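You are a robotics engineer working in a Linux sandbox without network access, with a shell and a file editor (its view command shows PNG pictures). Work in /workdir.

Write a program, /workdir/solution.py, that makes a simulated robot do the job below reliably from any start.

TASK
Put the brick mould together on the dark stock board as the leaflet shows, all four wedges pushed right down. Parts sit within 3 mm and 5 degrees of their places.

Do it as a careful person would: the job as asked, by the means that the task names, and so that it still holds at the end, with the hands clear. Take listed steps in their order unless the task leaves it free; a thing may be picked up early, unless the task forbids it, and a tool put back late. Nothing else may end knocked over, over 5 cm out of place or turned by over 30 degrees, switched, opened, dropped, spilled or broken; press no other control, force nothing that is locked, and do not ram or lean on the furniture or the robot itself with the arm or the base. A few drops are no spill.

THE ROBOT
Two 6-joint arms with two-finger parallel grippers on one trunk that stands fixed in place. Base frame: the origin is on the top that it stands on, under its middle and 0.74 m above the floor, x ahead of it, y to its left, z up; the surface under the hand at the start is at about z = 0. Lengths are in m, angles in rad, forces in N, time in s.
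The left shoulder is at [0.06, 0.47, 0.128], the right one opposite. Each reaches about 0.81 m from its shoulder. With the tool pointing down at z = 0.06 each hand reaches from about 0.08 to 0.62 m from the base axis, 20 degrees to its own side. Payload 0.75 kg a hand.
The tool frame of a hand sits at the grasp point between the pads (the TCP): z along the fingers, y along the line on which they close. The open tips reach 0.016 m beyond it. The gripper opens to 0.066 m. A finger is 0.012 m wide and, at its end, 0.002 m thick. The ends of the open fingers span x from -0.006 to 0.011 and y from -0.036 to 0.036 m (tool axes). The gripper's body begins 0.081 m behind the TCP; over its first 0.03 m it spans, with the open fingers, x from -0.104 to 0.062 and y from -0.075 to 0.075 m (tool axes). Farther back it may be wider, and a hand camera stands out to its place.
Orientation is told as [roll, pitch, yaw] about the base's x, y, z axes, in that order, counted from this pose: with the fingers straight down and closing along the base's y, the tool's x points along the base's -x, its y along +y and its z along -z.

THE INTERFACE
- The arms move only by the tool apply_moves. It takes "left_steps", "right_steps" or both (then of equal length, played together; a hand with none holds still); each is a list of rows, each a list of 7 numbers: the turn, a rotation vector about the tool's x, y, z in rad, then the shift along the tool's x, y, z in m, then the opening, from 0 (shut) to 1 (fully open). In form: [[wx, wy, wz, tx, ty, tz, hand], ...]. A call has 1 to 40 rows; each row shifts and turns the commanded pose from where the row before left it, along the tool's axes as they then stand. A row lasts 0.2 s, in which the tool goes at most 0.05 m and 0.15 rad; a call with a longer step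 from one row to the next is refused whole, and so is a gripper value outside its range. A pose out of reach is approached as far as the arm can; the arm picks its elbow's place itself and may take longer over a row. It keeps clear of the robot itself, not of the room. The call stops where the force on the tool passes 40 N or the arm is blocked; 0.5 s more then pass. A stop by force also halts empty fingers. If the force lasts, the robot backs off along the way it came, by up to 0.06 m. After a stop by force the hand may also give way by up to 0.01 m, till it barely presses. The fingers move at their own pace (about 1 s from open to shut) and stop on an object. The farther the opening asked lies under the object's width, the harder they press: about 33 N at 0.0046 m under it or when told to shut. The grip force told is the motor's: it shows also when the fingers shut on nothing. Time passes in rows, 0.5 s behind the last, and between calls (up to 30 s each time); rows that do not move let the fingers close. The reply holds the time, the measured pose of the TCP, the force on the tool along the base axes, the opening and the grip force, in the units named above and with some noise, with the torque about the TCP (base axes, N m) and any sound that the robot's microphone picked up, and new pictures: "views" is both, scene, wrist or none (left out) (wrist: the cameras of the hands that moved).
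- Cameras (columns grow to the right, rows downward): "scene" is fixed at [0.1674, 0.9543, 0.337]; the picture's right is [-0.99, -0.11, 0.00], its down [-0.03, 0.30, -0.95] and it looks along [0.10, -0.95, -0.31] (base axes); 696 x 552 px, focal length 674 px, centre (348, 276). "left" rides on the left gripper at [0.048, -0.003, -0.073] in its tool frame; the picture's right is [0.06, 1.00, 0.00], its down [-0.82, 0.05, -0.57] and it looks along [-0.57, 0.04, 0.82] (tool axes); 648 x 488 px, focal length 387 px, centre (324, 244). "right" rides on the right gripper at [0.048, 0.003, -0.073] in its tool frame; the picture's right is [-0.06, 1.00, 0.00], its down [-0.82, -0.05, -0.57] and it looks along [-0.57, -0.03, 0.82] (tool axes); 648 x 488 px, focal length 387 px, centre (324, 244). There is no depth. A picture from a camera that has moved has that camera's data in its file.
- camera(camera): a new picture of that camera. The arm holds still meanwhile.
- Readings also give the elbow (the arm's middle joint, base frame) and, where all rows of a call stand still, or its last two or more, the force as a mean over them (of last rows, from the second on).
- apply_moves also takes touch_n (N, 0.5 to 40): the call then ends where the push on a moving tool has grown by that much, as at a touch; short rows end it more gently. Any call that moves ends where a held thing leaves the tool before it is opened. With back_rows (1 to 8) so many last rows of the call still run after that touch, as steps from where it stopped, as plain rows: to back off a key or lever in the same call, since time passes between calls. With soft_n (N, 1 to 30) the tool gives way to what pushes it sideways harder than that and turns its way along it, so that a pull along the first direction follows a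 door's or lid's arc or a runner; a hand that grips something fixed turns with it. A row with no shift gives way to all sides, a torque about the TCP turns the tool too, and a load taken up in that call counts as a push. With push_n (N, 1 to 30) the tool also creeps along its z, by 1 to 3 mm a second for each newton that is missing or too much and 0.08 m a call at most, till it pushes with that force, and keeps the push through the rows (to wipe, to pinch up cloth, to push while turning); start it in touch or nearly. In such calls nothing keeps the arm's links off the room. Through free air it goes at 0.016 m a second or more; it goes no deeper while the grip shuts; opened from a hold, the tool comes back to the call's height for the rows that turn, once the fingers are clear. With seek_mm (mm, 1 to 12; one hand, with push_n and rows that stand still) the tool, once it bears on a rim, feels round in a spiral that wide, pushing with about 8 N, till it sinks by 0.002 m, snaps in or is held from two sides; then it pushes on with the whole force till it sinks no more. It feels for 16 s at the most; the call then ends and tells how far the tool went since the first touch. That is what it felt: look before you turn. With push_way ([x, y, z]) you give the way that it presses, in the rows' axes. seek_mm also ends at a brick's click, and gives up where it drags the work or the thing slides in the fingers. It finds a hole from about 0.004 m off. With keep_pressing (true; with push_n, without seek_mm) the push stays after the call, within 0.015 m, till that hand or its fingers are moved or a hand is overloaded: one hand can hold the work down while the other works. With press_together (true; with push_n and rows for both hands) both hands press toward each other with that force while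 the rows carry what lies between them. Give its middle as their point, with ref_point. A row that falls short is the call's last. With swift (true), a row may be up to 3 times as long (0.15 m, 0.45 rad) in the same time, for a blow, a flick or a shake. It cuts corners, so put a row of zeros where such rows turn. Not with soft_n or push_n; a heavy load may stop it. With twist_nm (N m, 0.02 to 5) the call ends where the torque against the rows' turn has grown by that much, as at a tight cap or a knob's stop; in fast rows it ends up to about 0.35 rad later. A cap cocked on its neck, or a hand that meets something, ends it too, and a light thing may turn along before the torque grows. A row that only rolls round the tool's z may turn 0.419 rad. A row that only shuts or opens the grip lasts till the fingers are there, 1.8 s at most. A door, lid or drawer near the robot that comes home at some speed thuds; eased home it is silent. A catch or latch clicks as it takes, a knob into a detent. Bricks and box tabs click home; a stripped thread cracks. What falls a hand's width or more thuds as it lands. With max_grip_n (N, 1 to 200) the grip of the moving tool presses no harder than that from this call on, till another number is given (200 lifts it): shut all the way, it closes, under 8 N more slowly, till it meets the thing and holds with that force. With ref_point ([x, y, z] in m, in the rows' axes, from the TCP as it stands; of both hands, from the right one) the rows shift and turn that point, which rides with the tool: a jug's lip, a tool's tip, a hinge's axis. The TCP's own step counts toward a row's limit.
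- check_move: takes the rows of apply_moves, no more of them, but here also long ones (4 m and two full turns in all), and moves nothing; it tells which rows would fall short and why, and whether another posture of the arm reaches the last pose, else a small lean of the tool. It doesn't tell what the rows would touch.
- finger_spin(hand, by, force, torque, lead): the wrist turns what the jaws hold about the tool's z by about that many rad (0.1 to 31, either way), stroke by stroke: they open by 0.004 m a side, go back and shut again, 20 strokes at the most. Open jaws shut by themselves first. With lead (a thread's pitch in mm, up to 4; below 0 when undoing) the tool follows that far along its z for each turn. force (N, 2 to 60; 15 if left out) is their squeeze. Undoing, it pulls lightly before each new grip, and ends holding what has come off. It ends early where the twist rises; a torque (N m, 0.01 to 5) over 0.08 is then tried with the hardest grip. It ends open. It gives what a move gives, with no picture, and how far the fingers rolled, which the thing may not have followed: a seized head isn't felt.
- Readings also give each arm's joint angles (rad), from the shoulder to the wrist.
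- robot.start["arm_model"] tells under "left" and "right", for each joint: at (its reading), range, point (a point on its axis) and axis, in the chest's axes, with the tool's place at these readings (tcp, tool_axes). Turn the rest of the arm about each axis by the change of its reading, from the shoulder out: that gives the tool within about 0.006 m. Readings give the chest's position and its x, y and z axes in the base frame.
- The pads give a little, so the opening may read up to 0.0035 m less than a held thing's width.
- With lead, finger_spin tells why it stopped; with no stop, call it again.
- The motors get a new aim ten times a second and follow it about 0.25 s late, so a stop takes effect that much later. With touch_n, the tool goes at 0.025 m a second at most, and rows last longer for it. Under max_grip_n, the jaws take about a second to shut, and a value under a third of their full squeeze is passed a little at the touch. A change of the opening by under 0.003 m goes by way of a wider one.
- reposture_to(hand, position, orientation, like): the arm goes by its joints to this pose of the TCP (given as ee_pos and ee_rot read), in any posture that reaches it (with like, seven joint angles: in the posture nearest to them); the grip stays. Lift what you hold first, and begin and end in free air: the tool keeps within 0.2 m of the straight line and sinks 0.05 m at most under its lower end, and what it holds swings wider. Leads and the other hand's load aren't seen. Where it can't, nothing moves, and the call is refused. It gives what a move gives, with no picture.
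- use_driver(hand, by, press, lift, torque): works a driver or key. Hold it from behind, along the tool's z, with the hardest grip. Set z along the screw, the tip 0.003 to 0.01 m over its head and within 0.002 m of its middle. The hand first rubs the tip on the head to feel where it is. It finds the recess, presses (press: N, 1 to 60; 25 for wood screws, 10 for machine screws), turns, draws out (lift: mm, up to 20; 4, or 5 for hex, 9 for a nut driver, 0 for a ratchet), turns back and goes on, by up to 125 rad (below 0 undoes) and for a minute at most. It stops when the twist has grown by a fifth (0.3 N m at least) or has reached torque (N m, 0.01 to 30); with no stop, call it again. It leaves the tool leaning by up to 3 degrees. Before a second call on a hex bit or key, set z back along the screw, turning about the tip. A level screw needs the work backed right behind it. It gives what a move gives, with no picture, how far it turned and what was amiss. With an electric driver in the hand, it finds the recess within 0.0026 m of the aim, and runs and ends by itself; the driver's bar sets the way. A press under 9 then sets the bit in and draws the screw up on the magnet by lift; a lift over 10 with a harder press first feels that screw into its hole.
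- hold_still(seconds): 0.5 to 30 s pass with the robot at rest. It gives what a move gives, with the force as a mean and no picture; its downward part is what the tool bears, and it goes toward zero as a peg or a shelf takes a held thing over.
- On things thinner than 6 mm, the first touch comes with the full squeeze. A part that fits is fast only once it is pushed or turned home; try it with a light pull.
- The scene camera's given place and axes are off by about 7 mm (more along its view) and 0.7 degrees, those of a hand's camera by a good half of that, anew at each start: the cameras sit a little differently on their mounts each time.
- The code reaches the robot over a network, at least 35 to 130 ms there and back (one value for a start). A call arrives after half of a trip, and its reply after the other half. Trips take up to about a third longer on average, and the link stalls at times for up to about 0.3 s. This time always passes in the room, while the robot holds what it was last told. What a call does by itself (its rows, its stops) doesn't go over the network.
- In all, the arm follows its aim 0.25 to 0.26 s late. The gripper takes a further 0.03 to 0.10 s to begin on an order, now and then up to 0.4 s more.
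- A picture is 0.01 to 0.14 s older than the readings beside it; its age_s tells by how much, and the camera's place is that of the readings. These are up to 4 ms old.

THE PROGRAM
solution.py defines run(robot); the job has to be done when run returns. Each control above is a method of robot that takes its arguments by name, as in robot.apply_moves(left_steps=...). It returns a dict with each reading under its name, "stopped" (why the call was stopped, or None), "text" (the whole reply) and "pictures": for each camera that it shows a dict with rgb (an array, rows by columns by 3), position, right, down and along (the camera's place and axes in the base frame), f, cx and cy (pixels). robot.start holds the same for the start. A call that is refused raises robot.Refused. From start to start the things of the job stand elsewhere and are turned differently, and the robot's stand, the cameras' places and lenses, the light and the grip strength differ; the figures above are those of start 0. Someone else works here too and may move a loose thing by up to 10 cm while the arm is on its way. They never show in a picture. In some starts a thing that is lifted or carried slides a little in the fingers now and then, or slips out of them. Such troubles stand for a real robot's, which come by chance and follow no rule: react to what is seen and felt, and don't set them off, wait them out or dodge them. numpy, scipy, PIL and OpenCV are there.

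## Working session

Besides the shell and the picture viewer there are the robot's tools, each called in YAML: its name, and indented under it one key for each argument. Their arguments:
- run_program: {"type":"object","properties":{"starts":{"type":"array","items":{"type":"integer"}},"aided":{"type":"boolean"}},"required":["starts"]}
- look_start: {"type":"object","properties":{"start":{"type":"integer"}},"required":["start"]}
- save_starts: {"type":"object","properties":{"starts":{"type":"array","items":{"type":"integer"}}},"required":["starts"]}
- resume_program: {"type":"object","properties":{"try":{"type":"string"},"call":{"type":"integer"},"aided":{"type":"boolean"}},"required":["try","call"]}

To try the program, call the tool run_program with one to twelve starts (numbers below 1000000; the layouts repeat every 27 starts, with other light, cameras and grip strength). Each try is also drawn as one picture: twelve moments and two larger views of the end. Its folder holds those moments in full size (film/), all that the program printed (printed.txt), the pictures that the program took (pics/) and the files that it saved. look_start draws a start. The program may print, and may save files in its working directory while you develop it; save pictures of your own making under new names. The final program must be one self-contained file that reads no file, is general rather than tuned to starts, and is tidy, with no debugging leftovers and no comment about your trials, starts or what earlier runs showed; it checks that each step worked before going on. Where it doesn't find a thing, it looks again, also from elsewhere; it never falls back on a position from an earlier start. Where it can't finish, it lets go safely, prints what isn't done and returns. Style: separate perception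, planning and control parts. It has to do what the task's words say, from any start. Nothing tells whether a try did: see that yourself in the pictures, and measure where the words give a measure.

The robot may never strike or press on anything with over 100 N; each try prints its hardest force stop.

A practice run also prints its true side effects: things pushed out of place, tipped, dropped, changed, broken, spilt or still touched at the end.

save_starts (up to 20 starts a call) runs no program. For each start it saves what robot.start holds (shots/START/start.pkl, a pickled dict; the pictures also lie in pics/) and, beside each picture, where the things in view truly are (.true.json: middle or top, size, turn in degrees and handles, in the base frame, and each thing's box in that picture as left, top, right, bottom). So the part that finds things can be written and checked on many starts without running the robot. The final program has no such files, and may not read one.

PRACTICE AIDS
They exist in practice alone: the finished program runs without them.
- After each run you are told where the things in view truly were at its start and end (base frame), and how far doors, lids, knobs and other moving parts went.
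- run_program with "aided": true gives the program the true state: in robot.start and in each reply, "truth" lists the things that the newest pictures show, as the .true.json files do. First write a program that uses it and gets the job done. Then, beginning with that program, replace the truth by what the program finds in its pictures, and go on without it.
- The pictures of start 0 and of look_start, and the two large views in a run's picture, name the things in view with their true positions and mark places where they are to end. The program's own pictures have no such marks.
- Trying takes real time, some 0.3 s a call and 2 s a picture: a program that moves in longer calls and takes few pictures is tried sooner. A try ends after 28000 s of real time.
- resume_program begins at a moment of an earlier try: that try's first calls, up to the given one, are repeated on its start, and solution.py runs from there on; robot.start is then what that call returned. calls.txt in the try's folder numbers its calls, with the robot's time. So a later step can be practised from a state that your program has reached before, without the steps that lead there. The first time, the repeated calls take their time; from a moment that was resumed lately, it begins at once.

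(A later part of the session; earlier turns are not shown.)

View /workdir/out/m1.png

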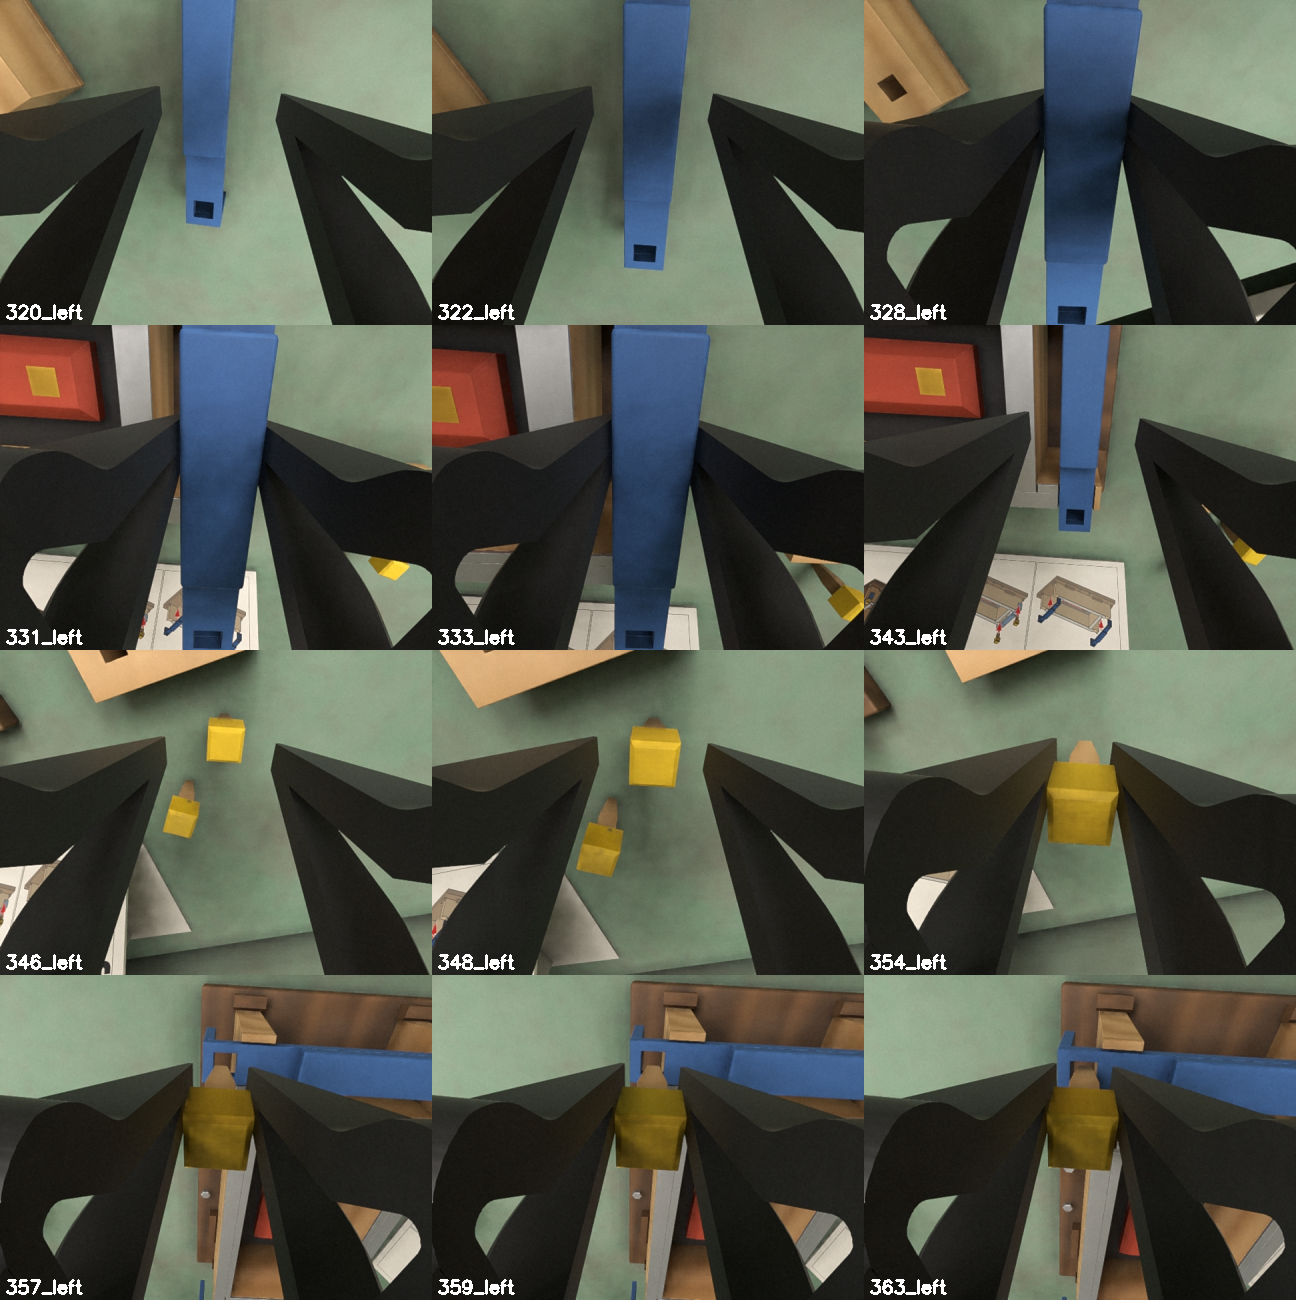

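View /workdir/out/m2.png

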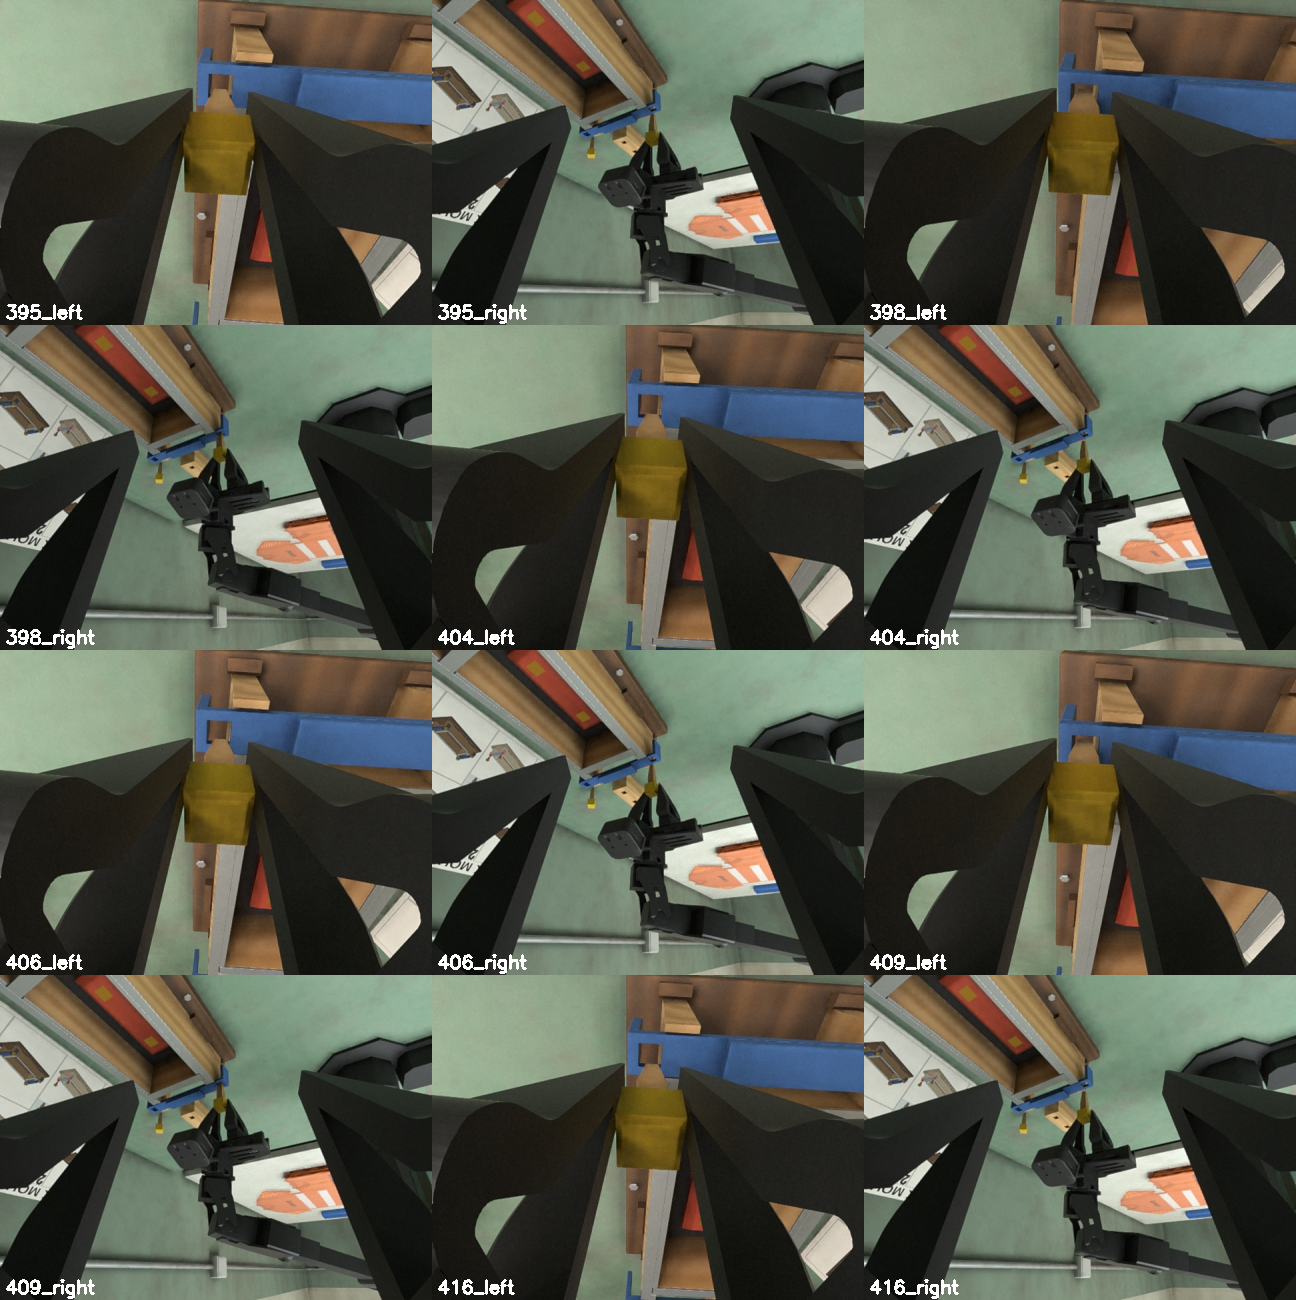

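View /workdir/out/m3.png

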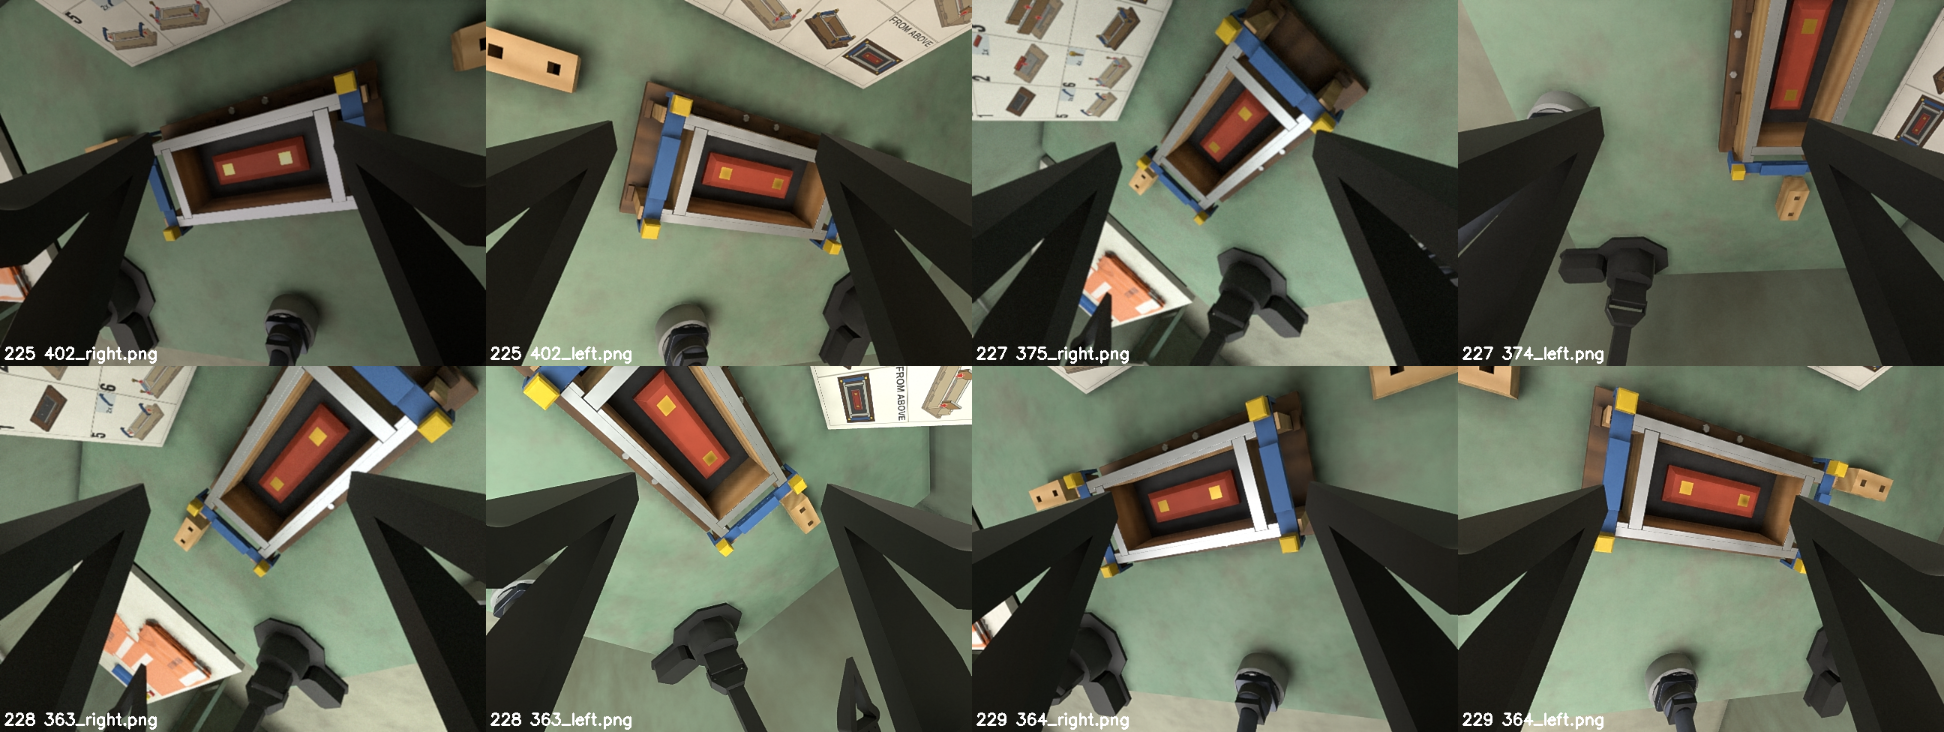

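```bash
cd /workdir && python3 - <<'EOF'
import cv2,numpy as np
d='/workdir/runs/037_start226/pics/'
def crop(n,x,y,w,h,s):
    im=cv2.imread(d+n+'.png')[y:y+h,x:x+w]; im=cv2.resize(im,(640,480),interpolation=cv2.INTER_CUBIC); cv2.putText(im,n,(5,470),0,.7,(255,255,255),2); return im
ims=[crop('343_left',220,150,240,180,0),crop('357_left',260,10,240,180,0),crop('395_right',180,110,200,150,0),crop('343_right',180,80,280,210,0),crop('363_right',180,110,200,150,0),crop('333_right',180,80,280,210,0)]
cv2.imwrite('/workdir/out/m.png',np.vstack([np.hstack(ims[i:i+3]) for i in (0,3)]))
EOF
sed -n 285,345p runs/037_start226/calls.txt | tr '\n' ';'; cat src/m1b_parts.py; cat src/m5_control.py
```

```text
285 1007.6 s apply_moves;286 1012.2 s apply_moves;287 1017.6 s apply_moves;288 1018.3 s apply_moves;289 1023.0 s apply_moves;290 1023.8 s apply_moves;291 1031.5 s apply_moves;292 1036.5 s apply_moves;293 1041.5 s apply_moves;294 1046.5 s apply_moves;295 1048.3 s apply_moves;296 1049.5 s apply_moves;297 1051.7 s apply_moves;298 1053.8 s apply_moves;299 1054.6 s apply_moves;300 1071.2 s apply_moves;301 1074.1 s apply_moves;302 1074.9 s apply_moves;303 1076.7 s apply_moves;304 1077.4 s apply_moves;305 1079.3 s apply_moves;306 1080.5 s apply_moves;307 1081.7 s apply_moves;308 1083.3 s apply_moves;309 1086.0 s apply_moves;310 1086.8 s apply_moves;311 1092.4 s apply_moves;312 1097.2 s apply_moves;313 1098.0 s apply_moves;314 1100.8 s apply_moves;315 1101.5 s apply_moves;316 1107.9 s apply_moves;317 1109.7 s apply_moves;318 1110.5 s apply_moves;319 1113.5 s apply_moves;320 1115.1 s apply_moves;321 1116.7 s apply_moves;322 1121.3 s apply_moves;323 1123.1 s apply_moves;324 1123.8 s apply_moves;325 1127.1 s apply_moves;326 1127.8 s apply_moves;327 1134.5 s apply_moves;328 1139.5 s apply_moves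;329 1141.1 s apply_moves;330 1141.9 s apply_moves;331 1145.1 s apply_moves;332 1146.9 s apply_moves;333 1148.7 s apply_moves;334 1153.3 s apply_moves;335 1155.1 s apply_moves;336 1155.9 s apply_moves;337 1159.0 s apply_moves;338 1159.7 s apply_moves;339 1166.4 s apply_moves;340 1168.0 s apply_moves;341 1168.8 s apply_moves;342 1174.2 s apply_moves;343 1175.8 s apply_moves;344 1177.4 s apply_moves;345 1182.0 s apply_moves;Part = collections.namedtuple("Part", "count symmetry width grip_height entry hover press heft")

# In the leaflet's order. The entry is how far above its seat a part first meets what guides it,
# the hover how far above its seat it arrives, and the press how far below it the hand aims.
# The heft is the share by which it adds to the arm's sag.
PARTS = {
    "frog": Part(1, 2, 52 * MM, 6.5 * MM, 11 * MM, 40 * MM, 4 * MM, 0.2),
    "side": Part(2, 1, 18 * MM, 64 * MM, 12 * MM, 55 * MM, 4 * MM, 0.33),
    "end": Part(2, 2, 16 * MM, 65 * MM, 82 * MM, 100 * MM, 4 * MM, 0.08),
    "yoke": Part(2, 2, 23 * MM, 33 * MM, 5 * MM, 55 * MM, 4 * MM, 0.28),
    "wedge": Part(4, 4, 20 * MM, 51.5 * MM, 42 * MM, 60 * MM, 7 * MM, 0),
}


def held_width(kind, grip):
    """How thick a part is between the pads. A fallen yoke is held across a leg or across its back."""
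    width = PARTS[kind].width
    return (5.5 * MM, width, 12.5 * MM)[np.abs(grip[1, :3]).argmax()] if kind == "yoke" else width


def design_places(kind):
    """The places of all the parts of a kind, in the board's frame."""
    places = {"frog": [(0, 0, 32, 90)],
              "side": [(63.5 * x, 0, 20, 90 * x) for x in (1, -1)],
              "end": [(0, 123 * y, 20, 0) for y in (1, -1)],
              "yoke": [(0, 158.5 * y, 67, 0) for y in (1, -1)],
              "wedge": [(79.5 * x, 158.5 * y, 61, 0) for y in (1, -1) for x in (1, -1)]}
    return [flat_pose(x * MM, y * MM, z * MM, np.radians(yaw)) for x, y, z, yaw in places[kind]]


# ======================================================================================
# Control: following paths with soft joints, gripping, taking pictures
# ======================================================================================


class Setback(Exception):
    """A step went wrong in a way that calls for a fresh look."""


class Mishap(Setback):
    """A setback after which anything may lie anywhere."""


class NoWay(Setback):
    """A setback in which nothing has moved."""


def read_tool(reply, hand):
    return tool_pose(reply[f"{hand}_ee_pos"], *reply[f"{hand}_ee_rot"])


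def read_mount(reply, hand):
    """The camera's nominal pose on the gripper."""
    picture = reply["pictures"][hand]
    axes = np.array([picture["right"], picture["down"], picture["along"]]).T
    camera = pose(picture["position"], Rotation.from_matrix(axes).as_matrix())
    return inverse(read_tool(reply, hand)) @ camera


class Arm:
    """One arm's state, and the lead by which its commands make up for sag and friction."""

    FRICTION = np.array([2.3, 3, 1.5, 2, 2.8, 3.2]) * 1e-3

    def __init__(self, hand, start):
        self.hand, self.partner = hand, None
        self.linkage = Linkage(start["arm_model"][hand], np.array(start["chest position"]))
        self.calibration = Calibration(self.linkage, read_mount(start, hand))
        self.aim = read_tool(start, hand)
        self.q = self.linkage.joints(self.aim)
        self.gap, self.opening = start[f"{hand}_finger_gap"], FULL_GAP
        self.way, self.bias = np.array([0.0, 1, 1, 0, 0, 0]), np.zeros(6)
        self.held, self.grip, self.watching = None, None, False
        self.failed_grips, self.barred_poses = [], []

    @property
    def tool(self):
        return self.calibration.tool(self.q)

    @property
    def body(self):
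        return Thing("hand", self.tool, hand_shape(FULL_GAP / MM))

    @property
    def load(self):
        return self.held and (self.held.shape, self.grip)

    def own_side(self, q):
        """A posture given for the left arm, mirrored if this is the right one."""
        return np.array(q) * (1 if self.hand == "left" else np.array([-1, 1, 1, -1, 1, -1]))

    def is_barred(self, tool):
        """Whether the hand has been stopped on its way to a pose much like this one."""
        return any((np.abs(difference(barred, tool)) < spreads(10, 6)).all() for barred in self.barred_poses)

    def hulls(self):
        """Sets of points whose convex hulls cover the arm."""
        _, elbow, wrist = self.linkage.chain(self.q)
        block = box(1, 1, (-1, 1)) * 0.045
        return ([moved(self.tool, points) for points in finger_hulls(self.gap) + [c * MM for c in BODY_HULLS]]
                + [np.vstack([elbow + block, joint + block]) for joint in (wrist, self.linkage.shoulder)])

    def lead(self, q):
        upper, fore = np.sin(q[1]), np.sin(q[1] + q[2])
        sag = np.array([0, 0.018 * upper + 0.0125 * fore, 0.008 * fore, 0, 0, 0])
        sag *= 1 + (PARTS[self.held.kind].heft if self.held else 0)
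        return self.bias - sag + (self.FRICTION + 0.75 * np.abs(sag)) * self.way

    def skid(self, depth):
        """How far the soft arm's hand slides outwards when it aims so deep under what it bears on."""
        outwards = (self.tool[:3, 3] - self.linkage.shoulder) * (1, 1, 0)
        return 0.14 * max(0, depth) * outwards / np.linalg.norm(outwards)

    def row(self, q=None):
        """The row that takes the arm to a posture, or holds it still."""
        step = np.zeros(6)
        if q is not None:
            step = difference(self.aim, self.linkage.tool(q + self.lead(q)))
            excess = max(1, np.linalg.norm(step[:3]) / 0.049, np.linalg.norm(step[3:]) / 0.148)
            step = (step / excess).round(4)
            self.aim = nudged(self.aim, step)
        return [*step[3:].tolist(), *step[:3].tolist(), round(min(1.0, self.opening / FULL_GAP), 4)]

    def rows(self, path):
        """The rows that take the arm through these postures; None stands for a still row."""
        rows, last = [], self.q.copy()
        for q in path:
            if q is not None:
                moving = np.abs(q - last) > 8e-4
                self.way[moving], last[moving] = np.sign(q - last)[moving], q[moving]
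            rows.append(self.row(q))
        return rows

    def trembling_rows(self, q):
        """Rows that leave each joint in the middle of its band of friction, by a dying tremor."""
        rows = []
        for swing in np.r_[0, np.repeat(np.linspace(1.9, 0.4, 10) * (-1) ** np.arange(10), 2), 0]:
            self.way = swing * np.array([1.0, 1, -1, 1, 1, 1])
            rows.append(self.row(q))
        return rows

    def note(self, reply):
        self.q = self.linkage.joints(read_tool(reply, self.hand))
        self.gap = reply[f"{self.hand}_finger_gap"]
        if self.held:
            self.held.pose = self.tool @ self.grip

    def learn(self, gain):
        """Takes into the lead what the arm, at rest in free air, trails its command by."""
        miss = self.linkage.joints(self.aim) - self.q - self.lead(self.q)
        self.bias = np.clip(self.bias + gain * miss, -0.05, 0.05)


class Rig:
    """Both arms, and the calls that move them."""

    def __init__(self, robot):
        self.robot = robot
        self.arms = left, right = [Arm(hand, robot.start) for hand in HANDS]
        left.partner, right.partner = right, left

    def send(self, rows, **options):
        """Plays each arm's rows. A call that is refused or stopped is a setback."""
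        try:
            reply = self.robot.apply_moves(**{f"{arm.hand}_steps": rows[arm] for arm in rows}, **options)
        except self.robot.Refused as refusal:
            for arm in rows:
                arm.aim = arm.linkage.tool(arm.q + arm.lead(arm.q))
            raise Setback(f"a move was refused: {refusal}") from refusal
        for arm in self.arms:
            arm.note(reply)
            if arm in rows and reply["stopped"]:
                arm.aim, arm.bias = read_tool(reply, arm.hand), np.zeros(6)
        if reply["stopped"]:
            raise Mishap(reply["stopped"])
        return reply

    def follow(self, paths, look=False, free=True):
        """Moves each arm through its postures; free tells that nothing is to be touched."""
        length = max(map(len, paths.values())) + look
        for first in range(0, length, 40):
            last = min(first + 40, length)
            rows = {arm: arm.rows((path + [None] * length)[first:last]) for arm, path in paths.items()}
            reply = self.send(rows, views="wrist" if look and last == length else "none")
        for arm in paths if free else ():
            arm.learn(0.6)
        return reply

    @staticmethod
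    def shot(arm, reply):
        return Shot(arm.calibration, reply["pictures"][arm.hand], arm.q, arm.gap, arm.partner.hulls())

    def look(self, arm):
        """A shot from this hand, and one from the other if that is watching."""
        arms = [arm] + [arm.partner] * arm.partner.watching
        reply = self.follow({each: [] for each in arms}, look=True, free=False)
        return [self.shot(each, reply) for each in arms]

    def line(self, arm, tool, stride, free=True):
        """Moves the tool straight to a pose."""
        start = arm.tool
        step = difference(start, tool)
        count = max(3, int(max(np.linalg.norm(step[:3]), np.linalg.norm(step[3:]) / 3.3) / stride) + 1)
        path = [arm.calibration.joints(blend(start, tool, (k + 1) / count)) for k in range(count)]
        if min(map(arm.linkage.slack, path)) < min(0, arm.linkage.slack(arm.q)) - 0.06:
            raise Setback("a pose is out of reach")
        self.follow({arm: path}, free=free)

    def steer(self, arm, tool, key, stride=4 * MM, free=True):
        """Like line, but leaves a tiny turn undone and brings the key point home by a shift alone."""
        if np.linalg.norm(difference(arm.tool, tool)[3:]) < 0.005:
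            tool = shifted(arm.tool, moved(tool, key) - moved(arm.tool, key))
        self.line(arm, tool, stride, free)

    def settle(self, arm, tool):
        """Brings the tool to a pose close by, as exactly as the joints allow."""
        self.send({arm: arm.trembling_rows(arm.calibration.joints(tool))})
        arm.learn(0.75)

    def set_fingers(self, arm, opening):
        arm.opening = opening
        self.follow({arm: [None] * 3}, free=False)
```

View /workdir/out/m.png

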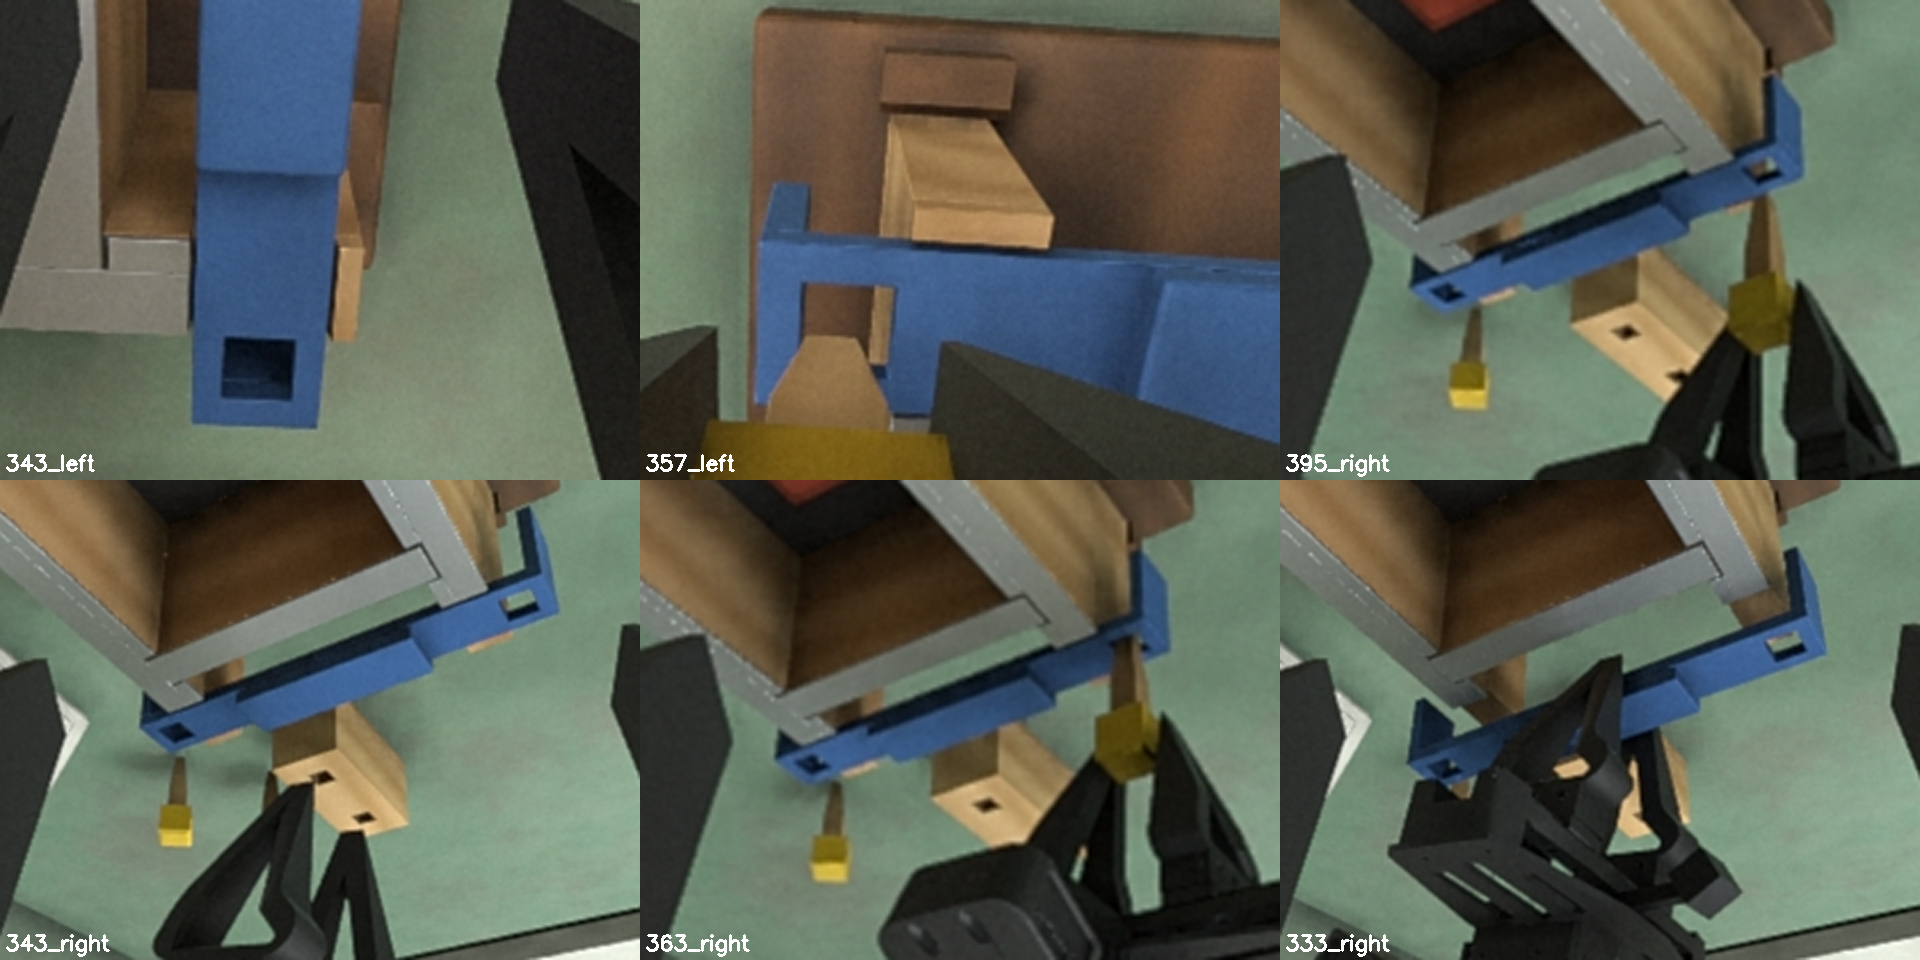

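```bash
cd /workdir && python3 - <<'EOF'
import cv2,numpy as np
d='/workdir/runs/037_start226/pics/'
def crop(n,x,y,w,h):
    im=cv2.imread(d+n+'.png')[y:y+h,x:x+w]; im=cv2.resize(im,(480,360),interpolation=cv2.INTER_CUBIC); cv2.putText(im,n,(5,350),0,.7,(255,255,255),2); return im
ns='357 359 363 369 371 375 381 383'.split()
L=[crop(n+'_left',250,10,240,180) for n in ns]; R=[crop(n+'_right',190,110,160,120) for n in ns]
cv2.imwrite('/workdir/out/m.png',np.vstack([np.hstack(L[:4]),np.hstack(R[:4]),np.hstack(L[4:]),np.hstack(R[4:])]))
EOF
cat src/m4_plan.py
```

```text
# ======================================================================================
# Planning: clearance, routes, grips, and what to move where
# ======================================================================================

BONE_RADIUS = 0.06
LOOKING_DISTANCE = 0.08
APPROACH, RELEASE = 0.018, 0.014  # how much wider than a part the fingers open to take it and to let it go
CLEAR_SIGHT = np.array([-0.44, 0, 0.9])  # from the camera past the fingertips, in the tool's axes
FOOT_GUARD = 0.15  # nearer than this to its own foot's axis, the robot may stop a hand's knuckles
EASY, AWKWARD = 4, 6
cost_of = operator.itemgetter(0)


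def clearance(scene, arm, postures, gap, obstacles, load=None):
    """The least distance of the arm, its hand and its load (a shape and a grip) from the obstacles."""
    tools = [arm.calibration.tool(q) for q in postures]
    bodies = [(hand_shape(round(gap / MM)), tools)]
    if load:
        bodies.append((load[0], [tool @ load[1] for tool in tools]))
    spikes = np.vstack([thing.corners for thing in obstacles])
    bones = [arm.linkage.bones(q) for q in postures]
    every_bone = np.vstack(bones)
    gaps = [scene.room(every_bone) - BONE_RADIUS]
    gaps += [thing.distance(every_bone, 2 * BONE_RADIUS) - BONE_RADIUS
             for thing in obstacles if thing.kind != "foot"]
    for shape, frames in bodies:
        points = np.vstack([moved(frame, shape.outline) for frame in frames])
        gaps += [points[:, 2].min(), scene.room(points), *(thing.distance(points) for thing in obstacles),
                 shape.distance(np.vstack([moved(inverse(frame), spikes) for frame in frames]))]
    if load:
        own = np.vstack([moved(inverse(frame), points[:7]) for frame, points in zip(bodies[1][1], bones)])
        gaps.append(load[0].distance(own, 2 * BONE_RADIUS) - BONE_RADIUS)
    return min(gaps)


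def joint_path(arm, corners, stride):
    """Postures along straight lines in joint space, starting and ending gently.

    From one to the next the tool goes about a stride at most, or turns by three times as much.
    """
    fine = np.vstack([corners[:1]] + [np.linspace(a, b, 7)[1:] for a, b in zip(corners, corners[1:])])
    tools = [arm.linkage.tool(q) for q in fine]
    steps = np.array([difference(a, b) for a, b in zip(tools, tools[1:])])
    lengths = np.maximum(np.linalg.norm(steps[:, :3], axis=1), np.linalg.norm(steps[:, 3:], axis=1) / 3.3)
    marks = np.r_[0, np.cumsum(np.maximum(lengths, np.abs(np.diff(fine, axis=0)).max(1) / 5) + 1e-9)]
    count = int(marks[-1] / stride) + 4
    paces = np.minimum(np.minimum(np.arange(count) + 0.7, np.arange(count)[::-1] + 0.5) / 3, 1)
    stops = np.cumsum(paces) / paces.sum() * marks[-1]
    return list(np.array([np.interp(stops, marks, joint) for joint in fine.T]).T)


def level_turn(linkage, start, goal, share):
    """The tool's axes part of the way between two postures, turning so that a load stays level."""
    first, last = linkage.tool(start), linkage.tool(goal)
    rough = goal[0] - start[0] - goal[5] + start[5]
    turn = rough + wrapped(np.arctan2(*last[1::-1, 1]) - np.arctan2(*first[1::-1, 1]) - rough)
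    return (flat_pose(0, 0, 0, share * turn) @ blend(first, flat_pose(0, 0, 0, -turn) @ last, share))[:3, :3]


def detour(linkage, start, goal, shift, turning, level):
    """The corners of a way whose middle is shifted, and which turns between two shares of its length."""
    corners = [start]
    for share, bulge in ((0.12, 0.8), (0.3, 1), (0.5, 1), (0.7, 1), (0.88, 0.8)):
        turned = np.interp(share, turning, (0, 1))
        tool = linkage.tool(start + (goal - start) * np.r_[[share] * 5, turned])
        axes = level_turn(linkage, start, goal, turned) if level else tool[:3, :3]
        corners.append(linkage.joints(pose(tool[:3, 3] + bulge * shift, axes)))
    return np.array(corners + [goal])


def plan_route(scene, arm, start, goal, gap, obstacles, load=None):
    """The corners of a way through joint space that keeps clear of the obstacles, or None."""
    ends = clearance(scene, arm, [start, goal], gap, obstacles, load)
    wanted, chance = min(0.022, ends - 2 * MM), np.random.default_rng(0)
    best, tried = (np.clip(ends - 4 * MM, 0, 6 * MM), None), 0
    for attempt in range(400):
        boldness = min(attempt / 60, 1)
        shift = np.r_[chance.normal(size=2) * 0.07 * boldness, chance.random() * 0.14 * boldness ** 0.4]
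        turning = (0, 1) + chance.random(2) * (0.45, -0.45) * boldness
        level = load and (attempt < 30 or attempt % 3)
        corners = detour(arm.linkage, start, goal, shift, turning, level)
        if min(map(arm.linkage.slack, corners[1:-1])) > 0 and np.abs(np.diff(corners, axis=0)).max() < np.pi:
            free = clearance(scene, arm, joint_path(arm, corners, 0.025), gap, obstacles, load)
            best, tried = max(best, (free, corners), key=lambda option: option[0]), tried + 1
            if best[1] is not None and best[0] >= wanted - max(0, tried - 25) * 0.3 * MM or tried > 90:
                break
    return best[1]


def plan_lookout(scene, arm, point, obstacles):
    """A posture in which the arm's camera sees a point aslant from the arm's own side, or None."""
    inwards = -np.sign(arm.linkage.shoulder[1])
    for swing, distance in itertools.product((0.45, -0.45, 0), (0.3, 0.35, 0.4, 0.46)):
        tool = tool_pose(point, pitch=-0.45, yaw=inwards * (np.pi / 2 - swing))
        q = arm.calibration.joints(tool @ pose(-distance * CLEAR_SIGHT - arm.calibration.mount[:3, 3]))
        if arm.linkage.slack(q) > 0.1 and clearance(scene, arm, [q], FULL_GAP, obstacles) > 0.04:
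            return q
    return None


def reachable_above(arm, rise):
    """The pose straight above the tool that is within reach and nearest to lying so much higher."""
    tools = [raised(arm.tool, part) for part in np.linspace(rise, 0, 8)]
    return next((tool for tool in tools if arm.linkage.slack(arm.calibration.joints(tool)) > -0.03), arm.tool)


def room_below(scene, thing):
    """How far a thing can sink before it meets the table or another thing."""
    drops = np.arange(0, thing.outline[:, 2].min(), 2 * MM)
    return next((drop for drop in drops if any(other.distance(thing.outline - UP * drop) < 0
                                               for other in scene.without(thing))), max(drops, default=0))


@functools.cache
def grips(kind, offset=0):
    """The ways to hold a part so far from its middle: its pose in the tool's axes, and the hand's lean."""
    part, options = PARTS[kind], []
    for lean in np.radians([k for k in range(-80, 81, 5) if k % 10 == 0 or 20 < abs(k) < 50]):
        for turn in np.arange(0, 2 * np.pi, np.pi / max(2, part.symmetry) * 2):
            height = part.grip_height + 3 * MM * abs(np.sin(lean)) * (kind == "frog")
            grip = pose(PAD) @ inverse(tool_pose((offset, 0, height), pitch=lean, yaw=turn))
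            outline = moved(grip, SHAPES[kind].outline)
            if hand_shape(FULL_GAP / MM).solid_distances(outline)[:, -len(BODY_HULLS):].min() > 4 * MM:
                options.append((grip, abs(lean)))
    return options


def fallen_grip(point, lean, turn):
    """A grip on this point (in millimetres) of a yoke that lies on its side, and the hand's lean."""
    tool = tool_pose(moved(LYING_YOKE, np.array(point) * MM), pitch=lean, yaw=turn)
    return pose(PAD) @ inverse(tool) @ LYING_YOKE, abs(lean)


BACK_GRIPS = [fallen_grip((0, 0, 36.75), lean, turn)
              for lean in np.linspace(-0.6, 0.6, 7) for turn in (0, np.pi)]
LEG_GRIPS = [fallen_grip((88.75 * end, 4.5, 10), -0.58 * turn, np.pi / 2 * turn)
             for end in (1, -1) for turn in (1, -1)]


def holds(arms, options):
    """Each arm with each of these grips, as (cost, arm, grip), the likeliest first."""
    return sorted(((4 * lean ** 2 + sum(failed is grip for failed in arm.failed_grips), arm, grip)
                   for grip, lean in options for arm in arms), key=cost_of)


def between_pads(measured, planned):
    """A grip as the closing pads leave it: of its departure from the plan, the part in their plane."""
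    slip = difference(pose(PAD), measured @ inverse(planned) @ pose(PAD))
    return nudged(pose(PAD), slip * (1, 0, 1, 0, 1, 0)) @ pose(-PAD) @ planned


def visit_cost(scene, arm, tool, height, gap, obstacles):
    """How awkward a tool pose is, with the ways straight up and straight back; inf if impossible."""
    tools = ([raised(tool, rise) for rise in (0, 7 * MM, height / 2, height)]
             + [backed(tool, LOOKING_DISTANCE * share) for share in (0.5, 1)])
    postures = [arm.calibration.joints(each) for each in tools]
    slack = min(map(arm.linkage.slack, postures))
    cramp = max(0, FOOT_GUARD - np.hypot(*(moved(tool, KNUCKLES) - arm.linkage.shoulder).T[:2]).min())
    if slack < 0.03 or np.ptp([q[5] for q in postures]) > 1 or cramp > 0.015 or arm.is_barred(tool):
        return np.inf
    around = clearance(scene, arm, postures[1:], gap, obstacles)
    if around < 2 * MM or clearance(scene, arm, postures[:1], gap, obstacles) < 0.5 * MM:
        return np.inf
    stretch = max(0, 0.65 - min(q[2] for q in postures))
    squeeze = max(0, 9 * MM - around)
    return 0.25 / slack + (stretch / 0.08) ** 2 + (squeeze / (2 * MM)) ** 2 + (cramp / (5 * MM)) ** 2


def lift_height(thing):
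    return max(0.105 - thing.outline[:, 2].min(), 0.04)


def opening_for(kind, grip):
    return min(FULL_GAP, held_width(kind, grip) + APPROACH)


def pick_cost(scene, arm, thing, grip, obstacles):
    return visit_cost(scene, arm, thing.pose @ inverse(grip), lift_height(thing),
                      opening_for(thing.kind, grip), obstacles)


def turned_seats(kind, seat):
    symmetry = PARTS[kind].symmetry
    return [nudged(seat, (0, 0, 0, 0, 0, 2 * np.pi * k / symmetry)) for k in range(symmetry)]


def nearest_seat(kind, seat, frame):
    return min(turned_seats(kind, seat), key=lambda turned: abs(wrapped(yaw_of(turned) - yaw_of(frame))))


def best_seat(scene, arm, place, grip, obstacles, roll=0):
    """The cost and the pose of the easiest way round to put a part in, coming from this tool roll."""
    part, options = PARTS[place[0]], []
    for seat in turned_seats(place[0], scene.seat(place)):
        tool = seat @ inverse(grip)
        turn = abs(arm.calibration.joints(tool)[5] - roll)
        cost = visit_cost(scene, arm, tool, part.hover, part.width + RELEASE, obstacles)
        options.append((0.05 * turn ** 2 + cost, seat))
    return min(options, key=cost_of)


def height_over(thing, seat):
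    return thing.pose[2, 3] - seat[2, 3]


def sideways_miss(thing, seat):
    """How far the lower corners of a part are from lying over their places."""
    lower = thing.shape.corners[thing.shape.corners[:, 2] < 5 * MM]
    return np.linalg.norm((moved(thing.pose, lower) - moved(seat, lower))[:, :2], axis=1).max()


# The place is one of the mould's, or None if the thing is only to be left at the goal on the table.
# A thing that is not carried there has a way: the poses through which it slides or rolls.
Transfer = collections.namedtuple("Transfer", "cost arm thing grip goal place way", defaults=[None] * 6)
NO_TRANSFER = Transfer(np.inf)


def best_transfers(scene, arms, thing, obstacles):
    """For each free place, the easiest way to take the thing there."""
    places = scene.free_places(thing.kind)
    best = [NO_TRANSFER] * len(places)
    for cost, arm, grip in holds(arms, grips(thing.kind)):
        if cost + 0.5 < max(transfer.cost for transfer in best):
            cost += pick_cost(scene, arm, thing, grip, obstacles)
            roll = arm.calibration.joints(thing.pose @ inverse(grip))[5]
            for k, place in enumerate(places):
                if cost < best[k].cost:
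                    extra, seat = best_seat(scene, arm, place, grip, obstacles, roll)
                    if cost + extra < best[k].cost:
                        best[k] = Transfer(cost + extra, arm, thing, grip, seat, place)
    return best


def roundabout_cost(scene, arms, thing, place):
    """A guess at the cost of a transfer with a fresh grip on the way; it grows with the reach."""
    nearest = min(arms, key=lambda arm: np.linalg.norm(arm.linkage.shoulder - thing.centre))
    return 40 * np.linalg.norm(scene.design(place)[:3, 3] - nearest.linkage.shoulder)


def plan_transfer(scene, arms, kind, *ignored):
    """The easiest transfer once the loose parts of a kind are shared out among the free places."""
    things, places = scene.loose_ones(kind), scene.free_places(kind)
    if not things:
        return NO_TRANSFER
    table = [best_transfers(scene, arms, thing, scene.without(thing, *ignored)) for thing in things]
    costs = [[min(transfer.cost, roundabout_cost(scene, arms, thing, place))
              for transfer, place in zip(row, places)] for row, thing in zip(table, things)]
    return min((table[row][column] for row, column in zip(*linear_sum_assignment(costs))), key=cost_of)


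def distance_from_mould(scene, thing):
    return min(Thing(kind, scene.design((kind, number))).distance(thing.outline, 0.2)
               for kind, part in PARTS.items() for number in range(part.count))


def easy_to_take(scene, thing, options, obstacles):
    """The cost of the first of these holds that can take the thing without being awkward, or inf."""
    totals = (cost + pick_cost(scene, arm, thing, grip, obstacles)
              for cost, arm, grip in options if cost < AWKWARD)
    return next((total for total in totals if total < AWKWARD), np.inf)


def in_the_way(scene, arms, thing):
    """Whether a part lies where the mould is to stand, or where the mould will shut it in."""
    distance, later = distance_from_mould(scene, thing), scene.foreseen(thing.kind)
    return distance < 0.012 or distance < 0.12 and easy_to_take(
        later, thing, holds(arms, grips(thing.kind)), later.without(thing)) == np.inf


def free_spots(scene, thing):
    """Poses in which a thing could rest on the table, well clear of all else, the nearest first.

    The middle of the table is kept free for as long as a side may have to change hands there.
    """
    rest, others = nearest_rest(thing), scene.without(thing)
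    reserved = 0.26 * bool(thing.kind != "side" and scene.free_places("side"))
    grid = [np.array((x, y)) for x in np.arange(0.15, 0.56, 0.04) for y in np.arange(-0.6, 0.61, 0.04)
            if abs(y) >= reserved]
    for x, y in sorted(grid, key=lambda spot: np.linalg.norm(spot - thing.centre[:2])):
        if min(other.distance(np.array([(x, y, 0.01)])) for other in others) > 0.05:
            for yaw in np.radians(np.arange(0, 360, 30)):
                spot = Thing(thing.kind, flat_pose(x, y, 0, yaw) @ rest)
                if min(other.distance(spot.outline) for other in others) > 0.04:
                    yield spot


def plan_set_down(scene, arm, thing, grip, onward=lambda spot: 0):
    """The cost and the pose of a spot to set a thing down on, given the cost of going on from there."""
    roll = arm.calibration.joints(thing.pose @ inverse(grip))[5]

    def cost_at(spot):
        cost = (pick_cost(scene, arm, spot, grip, scene.without(thing))
                + 0.05 * (arm.calibration.joints(spot.pose @ inverse(grip))[5] - roll) ** 2)
        return cost + onward(spot) if cost < np.inf else cost

    options = ((cost_at(spot), spot.pose) for spot in free_spots(scene, thing))
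    feasible = (option for option in options if cost_of(option) < np.inf)
    return min(itertools.islice(feasible, 12), key=cost_of, default=(np.inf, None))


def best_relay(scene, arms, thing, options, onward):
    """A transfer with one of these grips to a spot on the table from which it is easy to go on."""
    takes = [(pick_cost(scene, arm, thing, grip, scene.without(thing))
              + cost / 4 + 3 * (np.pi - tilt_of(thing.pose @ inverse(grip))) ** 2, arm, grip)
             for cost, arm, grip in holds(arms, options)]
    for cost, arm, grip in sorted((take for take in takes if cost_of(take) < np.inf), key=cost_of)[:4]:
        extra, spot = plan_set_down(scene, arm, thing, grip, onward)
        if extra < np.inf:
            return Transfer(cost + extra, arm, thing, grip, spot)
    return NO_TRANSFER


def plan_relay(scene, arms, thing):
    """A transfer to a spot on the table from which the thing can be taken to a free place."""
    if thing.kind == "yoke" and tilt_of(thing.pose) > 1:
        return plan_righting(scene, arms, thing)
    later, options = scene.foreseen(thing.kind), grips(thing.kind)
    onward = sorted(((cost + min(cost_of(best_seat(later, arm, place, grip, later.without(*later.loose)))
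                                 for place in later.free_places(thing.kind)), arm, grip)
                     for cost, arm, grip in holds(arms, options) if cost < AWKWARD), key=cost_of)
    return best_relay(scene, arms, thing, options,
                      lambda spot: easy_to_take(later, spot, onward, later.without(thing)))


def plan_roll(scene, arms, yoke, obstacles):
    """A transfer that takes a fallen yoke by a leg and rolls it so far up that it drops onto its soles."""
    edge, best = pose((0, -11.5 * MM, 0)), NO_TRANSFER
    *way, upright = [Thing("yoke", nudged(yoke.pose @ edge, (0, 0, 0, -angle, 0, 0)) @ inverse(edge))
                     for angle in np.radians([*range(0, 79, 13), 90])]
    roomy = min(other.distance(upright.outline) for other in obstacles) > 4 * MM
    for cost, arm, grip in holds(arms, LEG_GRIPS) if roomy else ():
        postures = [arm.calibration.joints(spot.pose @ inverse(grip)) for spot in way]
        if min(map(arm.linkage.slack, postures)) > 0.05 and np.abs(np.diff(postures, axis=0)).max() < 0.7:
            cost += max(pick_cost(scene, arm, spot, grip, obstacles) for spot in way[::3])
            roll = Transfer(cost, arm, yoke, grip, upright.pose, way=[spot.pose for spot in way[1:]])
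            best = min(best, roll, key=cost_of)
    return best


def plan_righting(scene, arms, yoke):
    """A roll for a fallen yoke or, if that is awkward where it lies, a transfer to a better spot."""
    others = scene.without(yoke)
    roll = plan_roll(scene, arms, yoke, others)
    if roll.cost < AWKWARD:
        return roll
    relay = best_relay(scene, arms, yoke, BACK_GRIPS, lambda spot: plan_roll(scene, arms, spot, others).cost)
    return min(roll, relay, key=cost_of)


def free_slides(scene, thing):
    """Straight ways along which a thing can slide over the table into the open, the shortest first."""
    others = scene.without(thing)
    for length, heading in itertools.product((0.04, 0.08, 0.12), np.radians(np.arange(0, 360, 30))):
        shift = rotation(UP * heading) @ (length, 0, 0)
        way = [Thing(thing.kind, shifted(thing.pose, share * shift)) for share in np.linspace(0, 1, 9)]
        gaps = [min(other.distance(spot.outline) for other in others) for spot in way]
        if min(gaps) > min(gaps[0] - MM, 8 * MM) and gaps[-1] > 0.015:
            yield way


def plan_drag(scene, arms, thing):
    """A transfer that takes a long part by its end and drags it to where it is easy to take."""
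    end, others = thing.shape.high[0] - 22 * MM, scene.without(thing)
    takes = [(cost + pick_cost(scene, arm, thing, grip, others), arm, grip)
             for cost, arm, grip in holds(arms, grips(thing.kind, end) + grips(thing.kind, -end)) if end > 0]
    takes = sorted((take for take in takes if cost_of(take) < np.inf), key=cost_of)[:4]
    for way in free_slides(scene, thing) if takes else ():
        if easy_to_take(scene, way[-1], holds(arms, grips(thing.kind)), others) < EASY:
            for cost, arm, grip in takes:
                if all(pick_cost(scene, arm, spot, grip, others) < np.inf for spot in way[2::2]):
                    return Transfer(cost, arm, thing, grip, way[-1].pose, way=[way[-1].pose])
    return NO_TRANSFER


def candidate_transfers(scene, arms, kind):
    """What might be moved next: what is in the way, a part of this kind, or what hinders that."""
    others = [thing for thing in scene.loose if thing.kind in PARTS and thing.kind != kind]
    yield from (plan_relay(scene, arms, thing) for thing in others if in_the_way(scene, arms, thing))
    direct = plan_transfer(scene, arms, kind)
    if direct.cost > EASY:
        relays = (plan_relay(scene, arms, thing) for thing in scene.loose_ones(kind))
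        yield from (relay for relay in relays if relay.cost + 1 < direct.cost)
    yield direct
    hindrances = (thing for thing in others if plan_transfer(scene, arms, kind, thing).arm)
    yield from (plan_relay(scene, arms, thing) for thing in hindrances)
    yield from (plan_drag(scene, arms, thing) for thing in scene.loose_ones(kind))


def can_carry(scene, transfer):
    _, arm, thing, grip, goal, _, _ = transfer
    ends = [arm.calibration.joints(raised(frame @ inverse(grip), height))
            for frame, height in ((thing.pose, lift_height(thing)), (goal, PARTS[thing.kind].hover))]
    gap = held_width(thing.kind, grip)
    return plan_route(scene, arm, *ends, gap, scene.without(thing), (thing.shape, grip)) is not None


def plan_next(scene, arms, kind):
    """The next transfer. A grip with which the thing cannot be carried is counted as failed."""
    for _ in range(8):
        transfer = next((each for each in candidate_transfers(scene, arms, kind) if each.arm), NO_TRANSFER)
        if not transfer.arm or transfer.way or can_carry(scene, transfer):
            break
        print("   cannot carry", transfer.arm.hand, transfer.cost)  #DEV
        transfer.arm.failed_grips += [transfer.grip] * 3
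    return transfer
```

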